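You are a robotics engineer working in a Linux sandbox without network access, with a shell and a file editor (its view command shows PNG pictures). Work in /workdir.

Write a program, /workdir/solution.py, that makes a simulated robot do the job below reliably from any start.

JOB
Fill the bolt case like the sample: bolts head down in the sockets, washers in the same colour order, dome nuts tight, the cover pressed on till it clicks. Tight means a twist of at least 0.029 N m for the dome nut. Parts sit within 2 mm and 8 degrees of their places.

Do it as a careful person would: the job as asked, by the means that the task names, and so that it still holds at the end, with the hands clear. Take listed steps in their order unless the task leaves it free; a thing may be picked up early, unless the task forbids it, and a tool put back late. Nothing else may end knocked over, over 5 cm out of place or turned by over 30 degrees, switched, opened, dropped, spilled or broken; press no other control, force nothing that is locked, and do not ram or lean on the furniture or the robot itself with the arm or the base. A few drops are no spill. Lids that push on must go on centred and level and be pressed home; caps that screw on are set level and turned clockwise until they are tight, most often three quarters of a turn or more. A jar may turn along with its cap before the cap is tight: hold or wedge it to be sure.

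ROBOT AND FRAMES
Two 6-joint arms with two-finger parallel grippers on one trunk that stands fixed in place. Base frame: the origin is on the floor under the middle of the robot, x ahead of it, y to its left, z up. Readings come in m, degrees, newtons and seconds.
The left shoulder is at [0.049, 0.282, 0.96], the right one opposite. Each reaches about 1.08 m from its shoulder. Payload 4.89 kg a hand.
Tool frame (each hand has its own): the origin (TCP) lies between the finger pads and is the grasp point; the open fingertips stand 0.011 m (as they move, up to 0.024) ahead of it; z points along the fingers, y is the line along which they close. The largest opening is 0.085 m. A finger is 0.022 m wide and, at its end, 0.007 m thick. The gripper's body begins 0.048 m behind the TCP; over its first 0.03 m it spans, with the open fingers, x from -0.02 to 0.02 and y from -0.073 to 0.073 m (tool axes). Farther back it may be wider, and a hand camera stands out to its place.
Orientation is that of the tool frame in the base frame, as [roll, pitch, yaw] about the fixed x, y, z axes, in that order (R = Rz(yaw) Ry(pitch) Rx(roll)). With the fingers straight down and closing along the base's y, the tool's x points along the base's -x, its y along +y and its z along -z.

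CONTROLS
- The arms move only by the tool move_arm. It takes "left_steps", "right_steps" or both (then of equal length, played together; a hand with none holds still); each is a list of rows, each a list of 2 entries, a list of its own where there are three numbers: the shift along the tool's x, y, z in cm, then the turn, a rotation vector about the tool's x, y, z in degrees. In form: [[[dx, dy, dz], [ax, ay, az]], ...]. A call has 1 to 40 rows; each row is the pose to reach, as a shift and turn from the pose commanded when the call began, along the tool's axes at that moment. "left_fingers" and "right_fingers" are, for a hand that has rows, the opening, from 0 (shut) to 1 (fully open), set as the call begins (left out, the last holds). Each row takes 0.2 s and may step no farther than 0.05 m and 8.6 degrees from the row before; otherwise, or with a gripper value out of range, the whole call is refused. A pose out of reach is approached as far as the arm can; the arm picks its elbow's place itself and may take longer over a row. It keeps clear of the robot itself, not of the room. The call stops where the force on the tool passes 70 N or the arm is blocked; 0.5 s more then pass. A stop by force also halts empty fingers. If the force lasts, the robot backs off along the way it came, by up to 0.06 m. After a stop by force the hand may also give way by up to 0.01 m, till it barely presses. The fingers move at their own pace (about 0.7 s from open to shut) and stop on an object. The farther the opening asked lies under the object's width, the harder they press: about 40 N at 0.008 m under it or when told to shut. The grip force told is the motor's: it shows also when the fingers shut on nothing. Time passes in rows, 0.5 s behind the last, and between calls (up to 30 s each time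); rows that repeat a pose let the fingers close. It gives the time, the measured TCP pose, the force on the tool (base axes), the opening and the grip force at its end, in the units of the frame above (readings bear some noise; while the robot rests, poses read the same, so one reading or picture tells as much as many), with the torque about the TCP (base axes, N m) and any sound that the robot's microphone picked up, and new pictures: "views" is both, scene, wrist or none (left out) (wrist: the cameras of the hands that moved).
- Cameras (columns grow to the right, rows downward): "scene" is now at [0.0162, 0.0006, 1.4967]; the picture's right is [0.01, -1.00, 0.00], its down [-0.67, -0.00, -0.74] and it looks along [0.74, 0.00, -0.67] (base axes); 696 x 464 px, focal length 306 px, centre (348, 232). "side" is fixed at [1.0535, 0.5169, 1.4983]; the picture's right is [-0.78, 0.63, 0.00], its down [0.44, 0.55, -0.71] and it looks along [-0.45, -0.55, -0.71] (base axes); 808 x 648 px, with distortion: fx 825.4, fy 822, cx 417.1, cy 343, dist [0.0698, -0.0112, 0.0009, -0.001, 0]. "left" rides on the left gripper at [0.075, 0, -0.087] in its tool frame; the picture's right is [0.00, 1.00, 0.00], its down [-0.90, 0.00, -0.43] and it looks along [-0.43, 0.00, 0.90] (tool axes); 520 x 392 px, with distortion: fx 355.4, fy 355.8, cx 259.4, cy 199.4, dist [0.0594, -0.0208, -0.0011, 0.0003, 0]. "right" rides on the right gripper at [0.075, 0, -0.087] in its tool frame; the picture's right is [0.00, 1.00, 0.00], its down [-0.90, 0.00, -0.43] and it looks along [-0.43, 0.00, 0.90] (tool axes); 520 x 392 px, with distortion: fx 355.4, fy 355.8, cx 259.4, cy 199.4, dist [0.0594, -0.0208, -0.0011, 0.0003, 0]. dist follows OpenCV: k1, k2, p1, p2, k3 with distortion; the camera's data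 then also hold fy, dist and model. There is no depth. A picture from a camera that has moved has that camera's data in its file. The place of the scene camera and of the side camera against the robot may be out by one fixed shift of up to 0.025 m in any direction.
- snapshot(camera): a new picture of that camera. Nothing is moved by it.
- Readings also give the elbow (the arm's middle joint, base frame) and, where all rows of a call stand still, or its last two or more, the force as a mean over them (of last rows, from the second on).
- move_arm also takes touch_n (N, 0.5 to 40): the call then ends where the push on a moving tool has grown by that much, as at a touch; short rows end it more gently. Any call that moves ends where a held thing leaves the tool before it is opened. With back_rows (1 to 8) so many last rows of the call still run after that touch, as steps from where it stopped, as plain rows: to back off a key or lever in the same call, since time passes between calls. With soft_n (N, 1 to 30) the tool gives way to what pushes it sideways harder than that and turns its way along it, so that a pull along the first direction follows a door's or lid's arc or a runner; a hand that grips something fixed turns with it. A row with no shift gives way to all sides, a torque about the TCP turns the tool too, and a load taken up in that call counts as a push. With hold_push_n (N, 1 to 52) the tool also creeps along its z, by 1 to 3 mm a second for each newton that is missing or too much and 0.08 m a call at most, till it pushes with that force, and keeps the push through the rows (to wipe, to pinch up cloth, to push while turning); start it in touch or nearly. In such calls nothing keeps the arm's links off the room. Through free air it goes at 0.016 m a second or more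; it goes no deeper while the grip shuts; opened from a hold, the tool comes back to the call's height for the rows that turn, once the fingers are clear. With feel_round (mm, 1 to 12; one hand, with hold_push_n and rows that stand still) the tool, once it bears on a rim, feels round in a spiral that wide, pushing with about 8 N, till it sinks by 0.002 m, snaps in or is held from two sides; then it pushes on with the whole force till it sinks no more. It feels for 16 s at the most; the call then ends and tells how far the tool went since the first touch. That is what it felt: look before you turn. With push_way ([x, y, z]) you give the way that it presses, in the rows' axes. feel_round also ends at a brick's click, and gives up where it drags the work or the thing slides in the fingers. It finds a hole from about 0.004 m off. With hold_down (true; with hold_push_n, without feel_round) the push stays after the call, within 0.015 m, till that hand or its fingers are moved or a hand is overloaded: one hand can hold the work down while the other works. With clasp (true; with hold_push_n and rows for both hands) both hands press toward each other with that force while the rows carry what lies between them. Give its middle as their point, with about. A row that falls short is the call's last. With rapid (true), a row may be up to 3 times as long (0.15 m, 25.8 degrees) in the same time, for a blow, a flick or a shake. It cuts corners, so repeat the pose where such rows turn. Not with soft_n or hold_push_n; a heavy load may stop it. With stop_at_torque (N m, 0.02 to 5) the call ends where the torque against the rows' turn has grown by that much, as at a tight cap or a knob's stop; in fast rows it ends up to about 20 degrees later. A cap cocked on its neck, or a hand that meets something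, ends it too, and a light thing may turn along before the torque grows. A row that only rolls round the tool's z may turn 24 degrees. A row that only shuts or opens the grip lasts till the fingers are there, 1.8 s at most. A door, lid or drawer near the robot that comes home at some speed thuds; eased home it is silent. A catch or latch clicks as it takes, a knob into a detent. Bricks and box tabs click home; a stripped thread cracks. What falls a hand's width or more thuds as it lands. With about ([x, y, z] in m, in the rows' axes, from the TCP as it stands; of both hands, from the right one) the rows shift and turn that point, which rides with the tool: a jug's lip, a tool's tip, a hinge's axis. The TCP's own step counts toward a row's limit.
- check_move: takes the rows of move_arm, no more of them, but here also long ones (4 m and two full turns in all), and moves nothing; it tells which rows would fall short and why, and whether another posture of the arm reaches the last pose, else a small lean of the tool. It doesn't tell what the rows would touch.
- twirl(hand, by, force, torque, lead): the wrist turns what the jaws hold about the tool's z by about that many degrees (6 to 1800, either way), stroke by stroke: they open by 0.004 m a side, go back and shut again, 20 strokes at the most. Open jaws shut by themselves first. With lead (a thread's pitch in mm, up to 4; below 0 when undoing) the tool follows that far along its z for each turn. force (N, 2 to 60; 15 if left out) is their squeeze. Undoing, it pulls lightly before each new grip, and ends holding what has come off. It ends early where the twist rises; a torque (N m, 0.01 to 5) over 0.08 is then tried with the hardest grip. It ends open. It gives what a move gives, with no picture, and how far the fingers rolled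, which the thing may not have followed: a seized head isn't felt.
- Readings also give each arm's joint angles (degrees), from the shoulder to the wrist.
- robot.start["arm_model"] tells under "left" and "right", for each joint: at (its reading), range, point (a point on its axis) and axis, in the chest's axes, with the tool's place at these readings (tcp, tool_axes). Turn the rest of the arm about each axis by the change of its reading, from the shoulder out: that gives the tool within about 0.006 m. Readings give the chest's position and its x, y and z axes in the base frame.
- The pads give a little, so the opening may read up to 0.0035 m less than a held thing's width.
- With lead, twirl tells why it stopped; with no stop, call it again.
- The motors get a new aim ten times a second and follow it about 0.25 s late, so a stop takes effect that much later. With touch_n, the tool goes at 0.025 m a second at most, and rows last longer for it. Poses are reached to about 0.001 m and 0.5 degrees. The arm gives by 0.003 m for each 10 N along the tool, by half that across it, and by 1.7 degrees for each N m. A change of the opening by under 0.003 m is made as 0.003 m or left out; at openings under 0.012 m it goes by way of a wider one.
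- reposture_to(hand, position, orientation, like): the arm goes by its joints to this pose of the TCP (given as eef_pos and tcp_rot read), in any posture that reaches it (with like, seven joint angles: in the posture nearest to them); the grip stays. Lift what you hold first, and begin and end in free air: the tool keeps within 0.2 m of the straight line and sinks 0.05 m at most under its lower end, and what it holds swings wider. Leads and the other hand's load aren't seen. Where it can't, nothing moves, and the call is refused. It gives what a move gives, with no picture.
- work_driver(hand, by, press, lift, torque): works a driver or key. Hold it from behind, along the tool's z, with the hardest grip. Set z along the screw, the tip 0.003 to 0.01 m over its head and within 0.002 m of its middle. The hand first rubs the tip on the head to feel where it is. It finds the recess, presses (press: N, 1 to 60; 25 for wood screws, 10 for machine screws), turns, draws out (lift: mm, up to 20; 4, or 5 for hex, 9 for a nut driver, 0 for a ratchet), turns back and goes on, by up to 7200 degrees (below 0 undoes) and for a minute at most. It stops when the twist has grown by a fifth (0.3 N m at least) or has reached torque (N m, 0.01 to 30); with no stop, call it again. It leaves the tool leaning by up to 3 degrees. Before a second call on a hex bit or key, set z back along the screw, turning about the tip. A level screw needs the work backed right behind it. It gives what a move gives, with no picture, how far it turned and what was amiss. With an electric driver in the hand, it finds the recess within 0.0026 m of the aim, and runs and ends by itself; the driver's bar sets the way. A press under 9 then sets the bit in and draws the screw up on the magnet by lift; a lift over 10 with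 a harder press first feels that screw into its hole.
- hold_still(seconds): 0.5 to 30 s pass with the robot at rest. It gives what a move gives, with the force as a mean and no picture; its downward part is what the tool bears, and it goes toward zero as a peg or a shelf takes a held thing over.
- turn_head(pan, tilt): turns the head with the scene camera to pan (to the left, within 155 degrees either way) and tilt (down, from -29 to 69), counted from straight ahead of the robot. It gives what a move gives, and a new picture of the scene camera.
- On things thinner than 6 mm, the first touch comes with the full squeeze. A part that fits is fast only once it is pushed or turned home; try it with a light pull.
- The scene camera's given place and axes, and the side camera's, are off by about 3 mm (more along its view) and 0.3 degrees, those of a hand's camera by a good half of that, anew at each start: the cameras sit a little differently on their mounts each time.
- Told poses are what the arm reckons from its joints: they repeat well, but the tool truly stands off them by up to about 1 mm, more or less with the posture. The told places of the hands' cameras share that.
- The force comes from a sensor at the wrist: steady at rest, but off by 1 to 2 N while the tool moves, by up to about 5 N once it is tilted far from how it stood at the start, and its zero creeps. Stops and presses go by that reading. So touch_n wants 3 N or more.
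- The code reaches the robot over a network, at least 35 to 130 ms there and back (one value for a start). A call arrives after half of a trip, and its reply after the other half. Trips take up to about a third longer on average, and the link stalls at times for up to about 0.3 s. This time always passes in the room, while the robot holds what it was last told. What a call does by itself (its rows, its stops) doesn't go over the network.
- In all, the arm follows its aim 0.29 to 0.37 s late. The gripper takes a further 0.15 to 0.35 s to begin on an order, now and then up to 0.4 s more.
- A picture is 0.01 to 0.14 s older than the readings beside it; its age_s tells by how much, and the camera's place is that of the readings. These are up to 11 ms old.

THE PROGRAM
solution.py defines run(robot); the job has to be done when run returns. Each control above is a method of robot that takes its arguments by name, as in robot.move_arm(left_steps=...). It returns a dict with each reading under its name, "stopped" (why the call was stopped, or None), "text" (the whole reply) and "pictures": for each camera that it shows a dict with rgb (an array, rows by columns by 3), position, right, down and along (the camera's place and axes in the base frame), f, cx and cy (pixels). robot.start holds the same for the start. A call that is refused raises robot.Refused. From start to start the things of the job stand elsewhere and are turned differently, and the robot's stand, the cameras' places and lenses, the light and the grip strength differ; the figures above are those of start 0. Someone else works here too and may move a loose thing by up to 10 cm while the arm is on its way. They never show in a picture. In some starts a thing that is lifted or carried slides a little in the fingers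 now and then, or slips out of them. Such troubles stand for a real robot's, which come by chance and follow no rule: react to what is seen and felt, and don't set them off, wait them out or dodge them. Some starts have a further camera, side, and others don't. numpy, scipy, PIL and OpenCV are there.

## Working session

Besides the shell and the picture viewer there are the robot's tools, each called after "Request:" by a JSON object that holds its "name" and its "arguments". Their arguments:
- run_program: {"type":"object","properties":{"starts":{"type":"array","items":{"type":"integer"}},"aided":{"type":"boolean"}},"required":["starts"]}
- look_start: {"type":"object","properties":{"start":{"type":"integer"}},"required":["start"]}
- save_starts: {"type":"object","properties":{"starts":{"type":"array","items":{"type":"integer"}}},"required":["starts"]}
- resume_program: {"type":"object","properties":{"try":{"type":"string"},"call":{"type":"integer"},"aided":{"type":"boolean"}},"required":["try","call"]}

Start 0 reads:
clock: 0.0
left_eef_pos: [0.5015, 0.2513, 1.1388]
left_tcp_rot: [179.9, -0.1, 179.9]
left_wrist_force: [0.0, 0.0, 0.0]
left_moment: [0.0, 0.0, 0.0]
left_opening: 0.0851
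left_finger_force: 0.0
left_joint angles: [4.5, -5.2, 0.0, 95.5, 90.2, 90.1, 4.4]
left_elbow: [0.021, 0.4163, 1.3831]
right_eef_pos: [0.6068, -0.1173, 1.0521]
right_tcp_rot: [179.9, 0.0, 180.0]
right_wrist_force: [0.0, 0.0, 0.0]
right_moment: [0.0, 0.0, 0.0]
right_opening: 0.0851
right_finger_force: 0.0
right_joint angles: [16.5, 17.1, 0.0, 83.5, 100.7, 89.9, 16.5]
right_elbow: [0.1779, -0.3779, 1.3659]
chest position: [0.0001, -0.0002, 0.96]
chest axes: [[1.0, -0.0002, 0.0], [0.0002, 1.0, 0.0], [0.0, 0.0, 1.0]]
head pan, tilt: [0.4, 42.0]
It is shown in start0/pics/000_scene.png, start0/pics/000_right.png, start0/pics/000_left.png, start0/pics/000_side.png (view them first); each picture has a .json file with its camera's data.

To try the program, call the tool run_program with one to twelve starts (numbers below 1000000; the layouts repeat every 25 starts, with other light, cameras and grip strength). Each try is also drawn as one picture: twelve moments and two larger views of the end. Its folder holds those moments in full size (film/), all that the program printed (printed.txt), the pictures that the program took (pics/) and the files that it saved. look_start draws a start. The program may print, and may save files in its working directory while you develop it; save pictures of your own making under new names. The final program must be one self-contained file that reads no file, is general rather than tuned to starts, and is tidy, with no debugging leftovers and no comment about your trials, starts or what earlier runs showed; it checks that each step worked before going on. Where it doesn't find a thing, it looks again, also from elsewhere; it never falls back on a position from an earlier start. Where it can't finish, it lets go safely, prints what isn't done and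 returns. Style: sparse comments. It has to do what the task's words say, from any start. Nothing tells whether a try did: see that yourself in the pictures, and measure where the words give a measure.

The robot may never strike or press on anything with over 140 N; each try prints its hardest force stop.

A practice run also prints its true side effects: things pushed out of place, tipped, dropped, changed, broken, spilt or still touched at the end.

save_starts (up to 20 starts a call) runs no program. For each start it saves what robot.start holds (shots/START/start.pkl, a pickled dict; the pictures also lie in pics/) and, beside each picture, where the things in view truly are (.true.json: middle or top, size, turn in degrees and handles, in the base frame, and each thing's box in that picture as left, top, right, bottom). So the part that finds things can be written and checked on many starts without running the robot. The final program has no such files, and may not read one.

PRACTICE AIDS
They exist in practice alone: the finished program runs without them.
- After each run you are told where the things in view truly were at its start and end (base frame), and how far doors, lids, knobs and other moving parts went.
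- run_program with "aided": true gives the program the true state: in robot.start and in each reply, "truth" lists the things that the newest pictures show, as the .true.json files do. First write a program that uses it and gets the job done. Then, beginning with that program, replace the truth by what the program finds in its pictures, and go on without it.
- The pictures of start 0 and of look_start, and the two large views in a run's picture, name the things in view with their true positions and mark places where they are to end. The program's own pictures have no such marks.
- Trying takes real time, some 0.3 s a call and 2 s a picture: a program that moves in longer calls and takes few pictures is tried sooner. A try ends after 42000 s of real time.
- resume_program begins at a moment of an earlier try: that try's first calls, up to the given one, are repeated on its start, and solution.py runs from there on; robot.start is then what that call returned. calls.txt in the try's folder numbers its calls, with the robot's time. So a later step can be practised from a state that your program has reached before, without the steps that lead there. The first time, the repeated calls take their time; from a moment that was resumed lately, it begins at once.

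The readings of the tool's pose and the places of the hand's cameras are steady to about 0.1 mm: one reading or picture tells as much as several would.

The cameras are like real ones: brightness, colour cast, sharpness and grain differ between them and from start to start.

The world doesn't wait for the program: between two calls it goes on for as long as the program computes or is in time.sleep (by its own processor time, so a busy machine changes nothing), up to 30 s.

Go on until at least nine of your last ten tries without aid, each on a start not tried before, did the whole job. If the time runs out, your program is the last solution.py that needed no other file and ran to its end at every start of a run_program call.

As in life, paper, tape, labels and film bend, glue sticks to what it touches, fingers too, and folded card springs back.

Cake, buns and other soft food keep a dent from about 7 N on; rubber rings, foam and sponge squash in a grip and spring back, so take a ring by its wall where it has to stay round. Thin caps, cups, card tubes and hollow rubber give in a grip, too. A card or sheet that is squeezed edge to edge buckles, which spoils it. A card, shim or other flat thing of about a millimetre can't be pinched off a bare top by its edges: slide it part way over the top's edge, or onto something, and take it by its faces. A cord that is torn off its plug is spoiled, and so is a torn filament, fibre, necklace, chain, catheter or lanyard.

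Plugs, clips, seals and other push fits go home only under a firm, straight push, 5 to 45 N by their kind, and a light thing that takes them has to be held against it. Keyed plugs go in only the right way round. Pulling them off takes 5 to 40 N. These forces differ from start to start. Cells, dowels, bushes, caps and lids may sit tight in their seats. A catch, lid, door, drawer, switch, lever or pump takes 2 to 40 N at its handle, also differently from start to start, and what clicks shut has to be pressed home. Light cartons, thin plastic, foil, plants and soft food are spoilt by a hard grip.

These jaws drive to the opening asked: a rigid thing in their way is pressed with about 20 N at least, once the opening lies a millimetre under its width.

```bash
cd /workdir; ls -laR . | head -50; for f in start0/pics/*.json; do echo $f; cat $f; echo; done; nproc; python3 -c "import sys, cv2, scipy, numpy; print(sys.version, cv2.__version__, scipy.__version__, numpy.__version__)"
```

```text
.:
total 16
drwxr-xr-x  4 agent agent 4096 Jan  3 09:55 .
drwxr-xr-x 22 root  root  4096 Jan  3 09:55 ..
drwxr-xr-x  2 agent agent 4096 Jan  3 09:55 pics
drwxr-xr-x  3 agent agent 4096 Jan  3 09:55 start0

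./pics:
total 8
drwxr-xr-x 2 agent agent 4096 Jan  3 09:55 .
drwxr-xr-x 4 agent agent 4096 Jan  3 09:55 ..

./start0:
total 12
drwxr-xr-x 3 agent agent 4096 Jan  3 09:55 .
drwxr-xr-x 4 agent agent 4096 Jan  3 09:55 ..
drwxr-xr-x 2 agent agent 4096 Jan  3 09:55 pics

./start0/pics:
total 1760
drwxr-xr-x 2 agent agent   4096 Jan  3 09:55 .
drwxr-xr-x 3 agent agent   4096 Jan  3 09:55 ..
-rw-r--r-- 1 agent agent    273 Jan  1  1970 000_left.json
-rw-r--r-- 1 agent agent 305537 Jan  1  1970 000_left.png
-rw-r--r-- 1 agent agent    275 Jan  1  1970 000_right.json
-rw-r--r-- 1 agent agent 284366 Jan  1  1970 000_right.png
-rw-r--r-- 1 agent agent    195 Jan  1  1970 000_scene.json
-rw-r--r-- 1 agent agent 462571 Jan  1  1970 000_scene.png
-rw-r--r-- 1 agent agent    272 Jan  1  1970 000_side.json
-rw-r--r-- 1 agent agent 718012 Jan  1  1970 000_side.png
start0/pics/000_left.json
{"position": [0.4272, 0.2519, 1.2272], "right": [0.001, 1.0, 0.0009], "down": [0.9037, -0.0013, 0.4281], "along": [0.4281, 0.0004, -0.9037], "f": 355.4, "cx": 259.4, "cy": 199.4, "fy": 355.8, "dist": [0.0594, -0.0208, -0.0011, 0.0003, 0], "model": "radial", "age_s": 0.042}
start0/pics/000_right.json
{"position": [0.5318, -0.1178, 1.1387], "right": [-0.0013, 1.0, 0.0022], "down": [0.9029, 0.0002, 0.4299], "along": [0.4299, 0.0025, -0.9029], "f": 355.4, "cx": 259.4, "cy": 199.4, "fy": 355.8, "dist": [0.0594, -0.0208, -0.0011, 0.0003, 0], "model": "radial", "age_s": 0.038}
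start0/pics/000_scene.json
{"position": [0.0162, 0.0006, 1.4967], "right": [0.0062, -1.0, 0.0], "down": [-0.6685, -0.0042, -0.7437], "along": [0.7437, 0.0046, -0.6685], "f": 305.9, "cx": 348.0, "cy": 232.0, "age_s": 0.052}
start0/pics/000_side.json
{"position": [1.0535, 0.5169, 1.4983], "right": [-0.7769, 0.6296, 0.0], "down": [0.4447, 0.5487, -0.708], "along": [-0.4457, -0.55, -0.7063], "f": 825.4, "cx": 417.1, "cy": 343.0, "fy": 822.0, "dist": [0.0698, -0.0112, 0.0009, -0.001, 0], "model": "radial", "age_s": 0.09}
2
3.13.15 (main, Aug  5 2026, 12:25:43) [GCC 15.3.0] 4.12.0 1.16.1 2.3.5
```

View /workdir/start0/pics/000_scene.png

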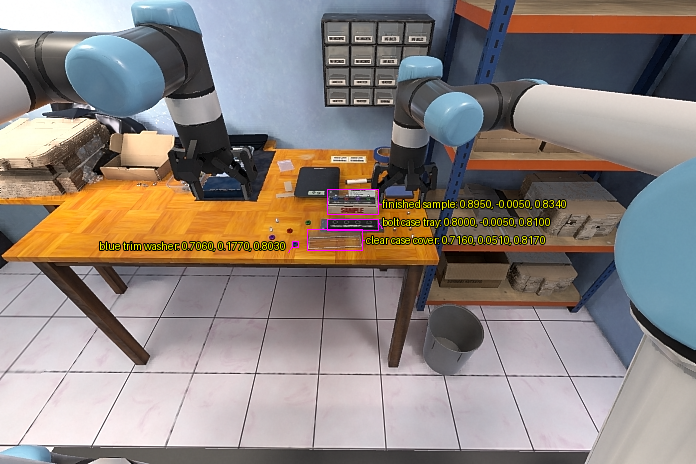

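View /workdir/start0/pics/000_right.png

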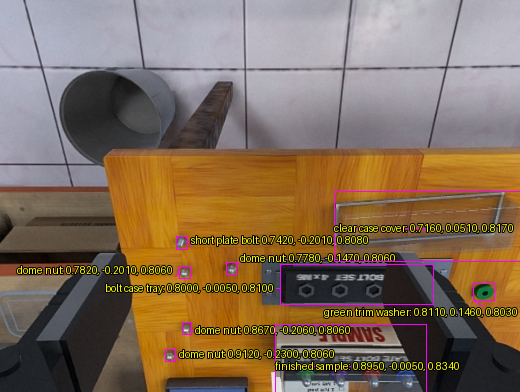

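View /workdir/start0/pics/000_left.png

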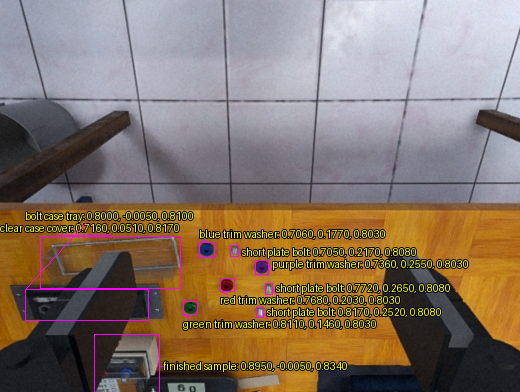

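View /workdir/start0/pics/000_side.png

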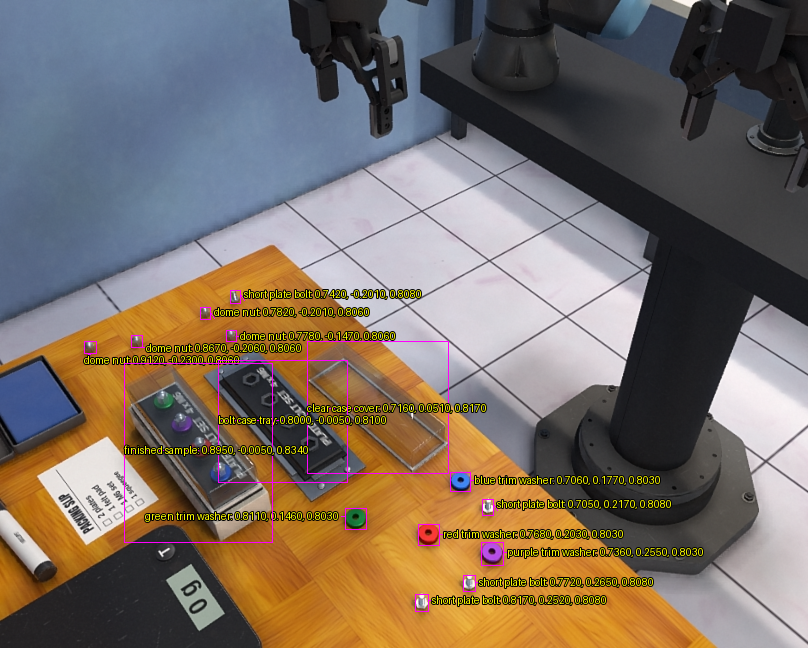

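Request:
{"name": "save_starts", "arguments": {"starts": [0,1,2,3,4,5,6,7,8,9,10,11,12]}}

```text
shots/0: start.pkl, pics/000_scene.true.json, pics/000_right.true.json, pics/000_left.true.json, pics/000_side.true.json
shots/1: start.pkl, pics/000_scene.true.json, pics/000_right.true.json, pics/000_left.true.json, pics/000_side.true.json
shots/2: start.pkl, pics/000_scene.true.json, pics/000_right.true.json, pics/000_left.true.json, pics/000_side.true.json
shots/3: start.pkl, pics/000_scene.true.json, pics/000_right.true.json, pics/000_left.true.json, pics/000_side.true.json
shots/4: start.pkl, pics/000_scene.true.json, pics/000_right.true.json, pics/000_left.true.json, pics/000_side.true.json
shots/5: start.pkl, pics/000_scene.true.json, pics/000_right.true.json, pics/000_left.true.json, pics/000_side.true.json
shots/6: start.pkl, pics/000_scene.true.json, pics/000_right.true.json, pics/000_left.true.json, pics/000_side.true.json
shots/7: start.pkl, pics/000_scene.true.json, pics/000_right.true.json, pics/000_left.true.json, pics/000_side.true.json
shots/8: start.pkl, pics/000_scene.true.json, pics/000_right.true.json, pics/000_left.true.json, pics/000_side.true.json
shots/9: start.pkl, pics/000_scene.true.json, pics/000_right.true.json, pics/000_left.true.json, pics/000_side.true.json
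shots/10: start.pkl, pics/000_scene.true.json, pics/000_right.true.json, pics/000_left.true.json, pics/000_side.true.json
shots/11: start.pkl, pics/000_scene.true.json, pics/000_right.true.json, pics/000_left.true.json, pics/000_side.true.json
shots/12: start.pkl, pics/000_scene.true.json, pics/000_right.true.json, pics/000_left.true.json, pics/000_side.true.json
```

```bash
cd /workdir; ls -R shots/0 shots/1; cat shots/0/pics/000_side.true.json; echo; cat shots/0/pics/000_scene.true.json; python3 -c "
import pickle
s=pickle.load(open('shots/0/start.pkl','rb'))
for k,v in s.items():
    if k=='pictures':
        for c,p in v.items(): print(c,{a:(b if a!='rgb' else b.shape) for a,b in p.items()})
    else: print(k,':',v)
"
```

```text
shots/0:
pics
start.pkl

shots/0/pics:
000_left.json
000_left.png
000_left.true.json
000_right.json
000_right.png
000_right.true.json
000_scene.json
000_scene.png
000_scene.true.json
000_side.json
000_side.png
000_side.true.json

shots/1:
pics
start.pkl

shots/1/pics:
000_left.json
000_left.png
000_left.true.json
000_right.json
000_right.png
000_right.true.json
000_scene.json
000_scene.png
000_scene.true.json
000_side.json
000_side.png
000_side.true.json
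{"time_s": 0.0, "things": [{"name": "short plate bolt", "centre": [0.772, 0.265, 0.808], "size": [0.01, 0.012, 0.016], "yaw": 87.0, "tilt": 0, "foot_top_z": [0.8, 0.816], "box": [463, 575, 475, 591]}, {"name": "blue trim washer", "centre": [0.706, 0.177, 0.803], "size": [0.02, 0.019, 0.006], "yaw": 92.0, "tilt": 0, "foot_top_z": [0.8, 0.806], "box": [450, 472, 470, 491]}, {"name": "short plate bolt", "centre": [0.742, -0.201, 0.808], "size": [0.01, 0.012, 0.016], "yaw": 65.0, "tilt": 0, "foot_top_z": [0.8, 0.816], "box": [230, 290, 240, 303]}, {"name": "red trim washer", "centre": [0.768, 0.203, 0.803], "size": [0.02, 0.019, 0.006], "yaw": 68.0, "tilt": 0, "foot_top_z": [0.8, 0.806], "box": [418, 524, 439, 545]}, {"name": "short plate bolt", "centre": [0.817, 0.252, 0.808], "size": [0.01, 0.012, 0.016], "yaw": -137.0, "tilt": 0, "foot_top_z": [0.8, 0.816], "box": [415, 594, 428, 611]}, {"name": "purple trim washer", "centre": [0.736, 0.255, 0.803], "size": [0.02, 0.019, 0.006], "yaw": -92.0, "tilt": 0, "foot_top_z": [0.8, 0.806], "box": [481, 542, 503, 565]}, {"name": "short plate bolt", "centre": [0.705, 0.217, 0.808], "size": [0.01, 0.012, 0.016], "yaw": 70.0, "tilt": 0, "foot_top_z": [0.8, 0.816], "box": [482, 499, 493, 515]}, {"name": "green trim washer", "centre": [0.811, 0.146, 0.803], "size": [0.02, 0.019, 0.006], "yaw": 136.0, "tilt": 0, "foot_top_z": [0.8, 0.806], "box": [345, 508, 366, 529]}, {"name": "dome nut", "centre": [0.778, -0.147, 0.806], "size": [0.01, 0.012, 0.012], "yaw": -98.0, "tilt": 0, "foot_top_z": [0.8, 0.812], "box": [226, 330, 236, 341]}, {"name": "dome nut", "centre": [0.867, -0.206, 0.806], "size": [0.01, 0.012, 0.012], "yaw": 45.0, "tilt": 0, "foot_top_z": [0.8, 0.812], "box": [131, 335, 142, 347]}, {"name": "dome nut", "centre": [0.912, -0.23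, 0.806], "size": [0.01, 0.012, 0.012], "yaw": 61.0, "tilt": 0, "foot_top_z": [0.8, 0.812], "box": [84, 341, 96, 353]}, {"name": "dome nut", "centre": [0.782, -0.201, 0.806], "size": [0.01, 0.012, 0.012], "yaw": 43.0, "tilt": 0, "foot_top_z": [0.8, 0.812], "box": [200, 307, 210, 319]}, {"name": "clear case cover", "centre": [0.716, 0.051, 0.817], "size": [0.168, 0.05, 0.034], "yaw": -86.0, "tilt": 0, "foot_top_z": [0.8, 0.834], "box": [307, 341, 448, 473]}, {"name": "bolt case tray", "centre": [0.8, -0.005, 0.81], "size": [0.17, 0.052, 0.014], "yaw": -90.0, "tilt": 0, "foot_top_z": [0.803, 0.817], "box": [218, 360, 347, 482]}, {"name": "finished sample", "centre": [0.895, -0.005, 0.834], "size": [0.18, 0.056, 0.068], "yaw": -90.0, "tilt": 0, "foot_top_z": [0.8, 0.868], "box": [124, 363, 272, 542]}]}
{"time_s": 0.0, "things": [{"name": "short plate bolt", "centre": [0.772, 0.265, 0.808], "size": [0.01, 0.012, 0.016], "yaw": 87.0, "tilt": 0, "foot_top_z": [0.8, 0.816]}, {"name": "blue trim washer", "centre": [0.706, 0.177, 0.803], "size": [0.02, 0.019, 0.006], "yaw": 92.0, "tilt": 0, "foot_top_z": [0.8, 0.806], "box": [292, 241, 298, 247]}, {"name": "short plate bolt", "centre": [0.742, -0.201, 0.808], "size": [0.01, 0.012, 0.016], "yaw": 65.0, "tilt": 0, "foot_top_z": [0.8, 0.816]}, {"name": "red trim washer", "centre": [0.768, 0.203, 0.803], "size": [0.02, 0.019, 0.006], "yaw": 68.0, "tilt": 0, "foot_top_z": [0.8, 0.806]}, {"name": "short plate bolt", "centre": [0.817, 0.252, 0.808], "size": [0.01, 0.012, 0.016], "yaw": -137.0, "tilt": 0, "foot_top_z": [0.8, 0.816]}, {"name": "purple trim washer", "centre": [0.736, 0.255, 0.803], "size": [0.02, 0.019, 0.006], "yaw": -92.0, "tilt": 0, "foot_top_z": [0.8, 0.806]}, {"name": "short plate bolt", "centre": [0.705, 0.217, 0.808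], "size": [0.01, 0.012, 0.016], "yaw": 70.0, "tilt": 0, "foot_top_z": [0.8, 0.816]}, {"name": "green trim washer", "centre": [0.811, 0.146, 0.803], "size": [0.02, 0.019, 0.006], "yaw": 136.0, "tilt": 0, "foot_top_z": [0.8, 0.806]}, {"name": "dome nut", "centre": [0.778, -0.147, 0.806], "size": [0.01, 0.012, 0.012], "yaw": -98.0, "tilt": 0, "foot_top_z": [0.8, 0.812]}, {"name": "dome nut", "centre": [0.867, -0.206, 0.806], "size": [0.01, 0.012, 0.012], "yaw": 45.0, "tilt": 0, "foot_top_z": [0.8, 0.812]}, {"name": "dome nut", "centre": [0.912, -0.23, 0.806], "size": [0.01, 0.012, 0.012], "yaw": 61.0, "tilt": 0, "foot_top_z": [0.8, 0.812]}, {"name": "dome nut", "centre": [0.782, -0.201, 0.806], "size": [0.01, 0.012, 0.012], "yaw": 43.0, "tilt": 0, "foot_top_z": [0.8, 0.812]}, {"name": "clear case cover", "centre": [0.716, 0.051, 0.817], "size": [0.168, 0.05, 0.034], "yaw": -86.0, "tilt": 0, "foot_top_z": [0.8, 0.834], "box": [307, 229, 362, 250]}, {"name": "bolt case tray", "centre": [0.8, -0.005, 0.81], "size": [0.17, 0.052, 0.014], "yaw": -90.0, "tilt": 0, "foot_top_z": [0.803, 0.817], "box": [327, 219, 378, 230]}, {"name": "finished sample", "centre": [0.895, -0.005, 0.834], "size": [0.18, 0.056, 0.068], "yaw": -90.0, "tilt": 0, "foot_top_z": [0.8, 0.868], "box": [327, 189, 378, 214]}]}stopped : None
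text : clock: 0.0
left_eef_pos: [0.5015, 0.2513, 1.1388]
left_tcp_rot: [179.9, -0.1, 179.9]
left_wrist_force: [0.0, 0.0, 0.0]
left_moment: [0.0, 0.0, 0.0]
left_opening: 0.0851
left_finger_force: 0.0
left_joint angles: [4.5, -5.2, 0.0, 95.5, 90.2, 90.1, 4.4]
left_elbow: [0.021, 0.4163, 1.3831]
right_eef_pos: [0.6068, -0.1173, 1.0521]
right_tcp_rot: [179.9, 0.0, 180.0]
right_wrist_force: [0.0, 0.0, 0.0]
right_moment: [0.0, 0.0, 0.0]
right_opening: 0.0851
right_finger_force: 0.0
right_joint angles: [16.5, 17.1, 0.0, 83.5, 100.7, 89.9, 16.5]
right_elbow: [0.1779, -0.3779, 1.3659]
chest position: [0.0001, -0.0002, 0.96]
chest axes: [[1.0, -0.0002, 0.0], [0.0002, 1.0, 0.0], [0.0, 0.0, 1.0]]
head pan, tilt: [0.4, 42.0]
clock : 0.0
left_eef_pos : [0.5015, 0.2513, 1.1388]
left_tcp_rot : [179.9, -0.1, 179.9]
left_wrist_force : [0.0, 0.0, 0.0]
left_moment : [0.0, 0.0, 0.0]
left_opening : 0.0851
left_finger_force : 0.0
left_joint angles : [4.5, -5.2, 0.0, 95.5, 90.2, 90.1, 4.4]
left_elbow : [0.021, 0.4163, 1.3831]
right_eef_pos : [0.6068, -0.1173, 1.0521]
right_tcp_rot : [179.9, 0.0, 180.0]
right_wrist_force : [0.0, 0.0, 0.0]
right_moment : [0.0, 0.0, 0.0]
right_opening : 0.0851
right_finger_force : 0.0
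right_joint angles : [16.5, 17.1, 0.0, 83.5, 100.7, 89.9, 16.5]
right_elbow : [0.1779, -0.3779, 1.3659]
chest position : [0.0001, -0.0002, 0.96]
chest axes : [[1.0, -0.0002, 0.0], [0.0002, 1.0, 0.0], [0.0, 0.0, 1.0]]
head pan, tilt : [0.4, 42.0]
scene {'position': array([1.6200e-02, 6.0000e-04, 1.4967e+00]), 'right': array([ 0.0062, -1.    ,  0.    ]), 'down': array([-0.6685, -0.0042, -0.7437]), 'along': array([ 0.7437,  0.0046, -0.6685]), 'f': 305.9, 'cx': 348.0, 'cy': 232.0, 'age_s': 0.052, 'rgb': (464, 696, 3)}
right {'position': array([ 0.5318, -0.1178,  1.1387]), 'right': array([-0.0013,  1.    ,  0.0022]), 'down': array([9.029e-01, 2.000e-04, 4.299e-01]), 'along': array([ 0.4299,  0.0025, -0.9029]), 'f': 355.4, 'cx': 259.4, 'cy': 199.4, 'fy': 355.8, 'dist': array([ 0.0594, -0.0208, -0.0011,  0.0003,  0.    ]), 'model': 'radial', 'age_s': 0.038, 'rgb': (392, 520, 3)}
left {'position': array([0.4272, 0.2519, 1.2272]), 'right': array([1.e-03, 1.e+00, 9.e-04]), 'down': array([ 0.9037, -0.0013,  0.4281]), 'along': array([ 4.281e-01,  4.000e-04, -9.037e-01]), 'f': 355.4, 'cx': 259.4, 'cy': 199.4, 'fy': 355.8, 'dist': array([ 0.0594, -0.0208, -0.0011,  0.0003,  0.    ]), 'model': 'radial', 'age_s': 0.042, 'rgb': (392, 520, 3)}
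side {'position': array([1.0535, 0.5169, 1.4983]), 'right': array([-0.7769,  0.6296,  0.    ]), 'down': array([ 0.4447,  0.5487, -0.708 ]), 'along': array([-0.4457, -0.55  , -0.7063]), 'f': 825.4, 'cx': 417.1, 'cy': 343.0, 'fy': 822.0, 'dist': array([ 0.0698, -0.0112,  0.0009, -0.001 ,  0.    ]), 'model': 'radial', 'age_s': 0.09, 'rgb': (648, 808, 3)}
arm_model : {'left': {'at': [4.45, -5.18, 0.0, 95.48, 90.18, 90.06, 4.36], 'range': [[-170.0, 170.0], [-95.0, 112.0], [0.0, 0.0], [2.0, 164.0], [-66.0, 273.0], [-170.0, 170.0], [-175.0, 175.0]], 'point': [[0.06, 0.42, 0.0], [0.0493, 0.2824, 0.0], [0.0493, 0.2824, 0.0], [0.0212, 0.416, 0.4233], [0.412, 0.3856, 0.4212], [0.4022, 0.2589, 0.4212], [0.5016, 0.2513, 0.321]], 'axis': [[0.0, 0.0, -1.0], [0.0776, 0.997, 0.0], [0.0, 0.0, 0.0], [0.0776, 0.997, 0.0], [-0.0776, -0.997, 0.0], [0.997, -0.0776, -0.0022], [0.0021, -0.0012, 1.0]], 'slides': [False, False, False, False, False, False, False], 'tcp': [0.5013, 0.2515, 0.1789], 'tool_axes': [[-1.0, 0.0017, 0.0021], [0.0017, 1.0, 0.0012], [-0.0021, 0.0012, -1.0]]}, 'right': {'at': [16.55, 17.09, 0.0, 83.54, 100.67, 89.86, 16.5], 'range': [[-170.0, 170.0], [-95.0, 112.0], [0.0, 0.0], [2.0, 164.0], [-66.0, 273.0], [-170.0, 170.0], [-175.0, 175.0]], 'point': [[0.06, -0.42, 0.0], [0.0207, -0.2877, 0.0], [0.0207, -0.2877, 0.0], [0.1777, -0.3777, 0.4062], [0.547, -0.268, 0.3339], [0.5109, -0.1463, 0.3339], [0.6067, -0.1175, 0.234]], 'axis': [[0.0, 0.0, 1.0], [-0.2848, 0.9586, 0.0], [0.0, 0.0, 0.0], [-0.2848, 0.9586, 0.0], [0.2848, -0.9586, 0.0], [-0.9586, -0.2848, -0.0007], [0.0, 0.0026, -1.0]], 'slides': [False, False, False, False, False, False, False], 'tcp': [0.6067, -0.1171, 0.092], 'tool_axes': [[-1.0, -0.0008, 0.0], [-0.0008, 1.0, 0.0026], [0.0, 0.0026, -1.0]]}}
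```

Request:
{"name": "save_starts", "arguments": {"starts": [13,14,15,16,17,18,19,20,21,22,23,24]}}

```text
shots/13: start.pkl, pics/000_scene.true.json, pics/000_right.true.json, pics/000_left.true.json, pics/000_side.true.json
shots/14: start.pkl, pics/000_scene.true.json, pics/000_right.true.json, pics/000_left.true.json, pics/000_side.true.json
shots/15: start.pkl, pics/000_scene.true.json, pics/000_right.true.json, pics/000_left.true.json, pics/000_side.true.json
shots/16: start.pkl, pics/000_scene.true.json, pics/000_right.true.json, pics/000_left.true.json, pics/000_side.true.json
shots/17: start.pkl, pics/000_scene.true.json, pics/000_right.true.json, pics/000_left.true.json, pics/000_side.true.json
shots/18: start.pkl, pics/000_scene.true.json, pics/000_right.true.json, pics/000_left.true.json, pics/000_side.true.json
shots/19: start.pkl, pics/000_scene.true.json, pics/000_right.true.json, pics/000_left.true.json, pics/000_side.true.json
shots/20: start.pkl, pics/000_scene.true.json, pics/000_right.true.json, pics/000_left.true.json, pics/000_side.true.json
shots/21: start.pkl, pics/000_scene.true.json, pics/000_right.true.json, pics/000_left.true.json, pics/000_side.true.json
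shots/22: start.pkl, pics/000_scene.true.json, pics/000_right.true.json, pics/000_left.true.json, pics/000_side.true.json
shots/23: start.pkl, pics/000_scene.true.json, pics/000_right.true.json, pics/000_left.true.json, pics/000_side.true.json
shots/24: start.pkl, pics/000_scene.true.json, pics/000_right.true.json, pics/000_left.true.json, pics/000_side.true.json
```

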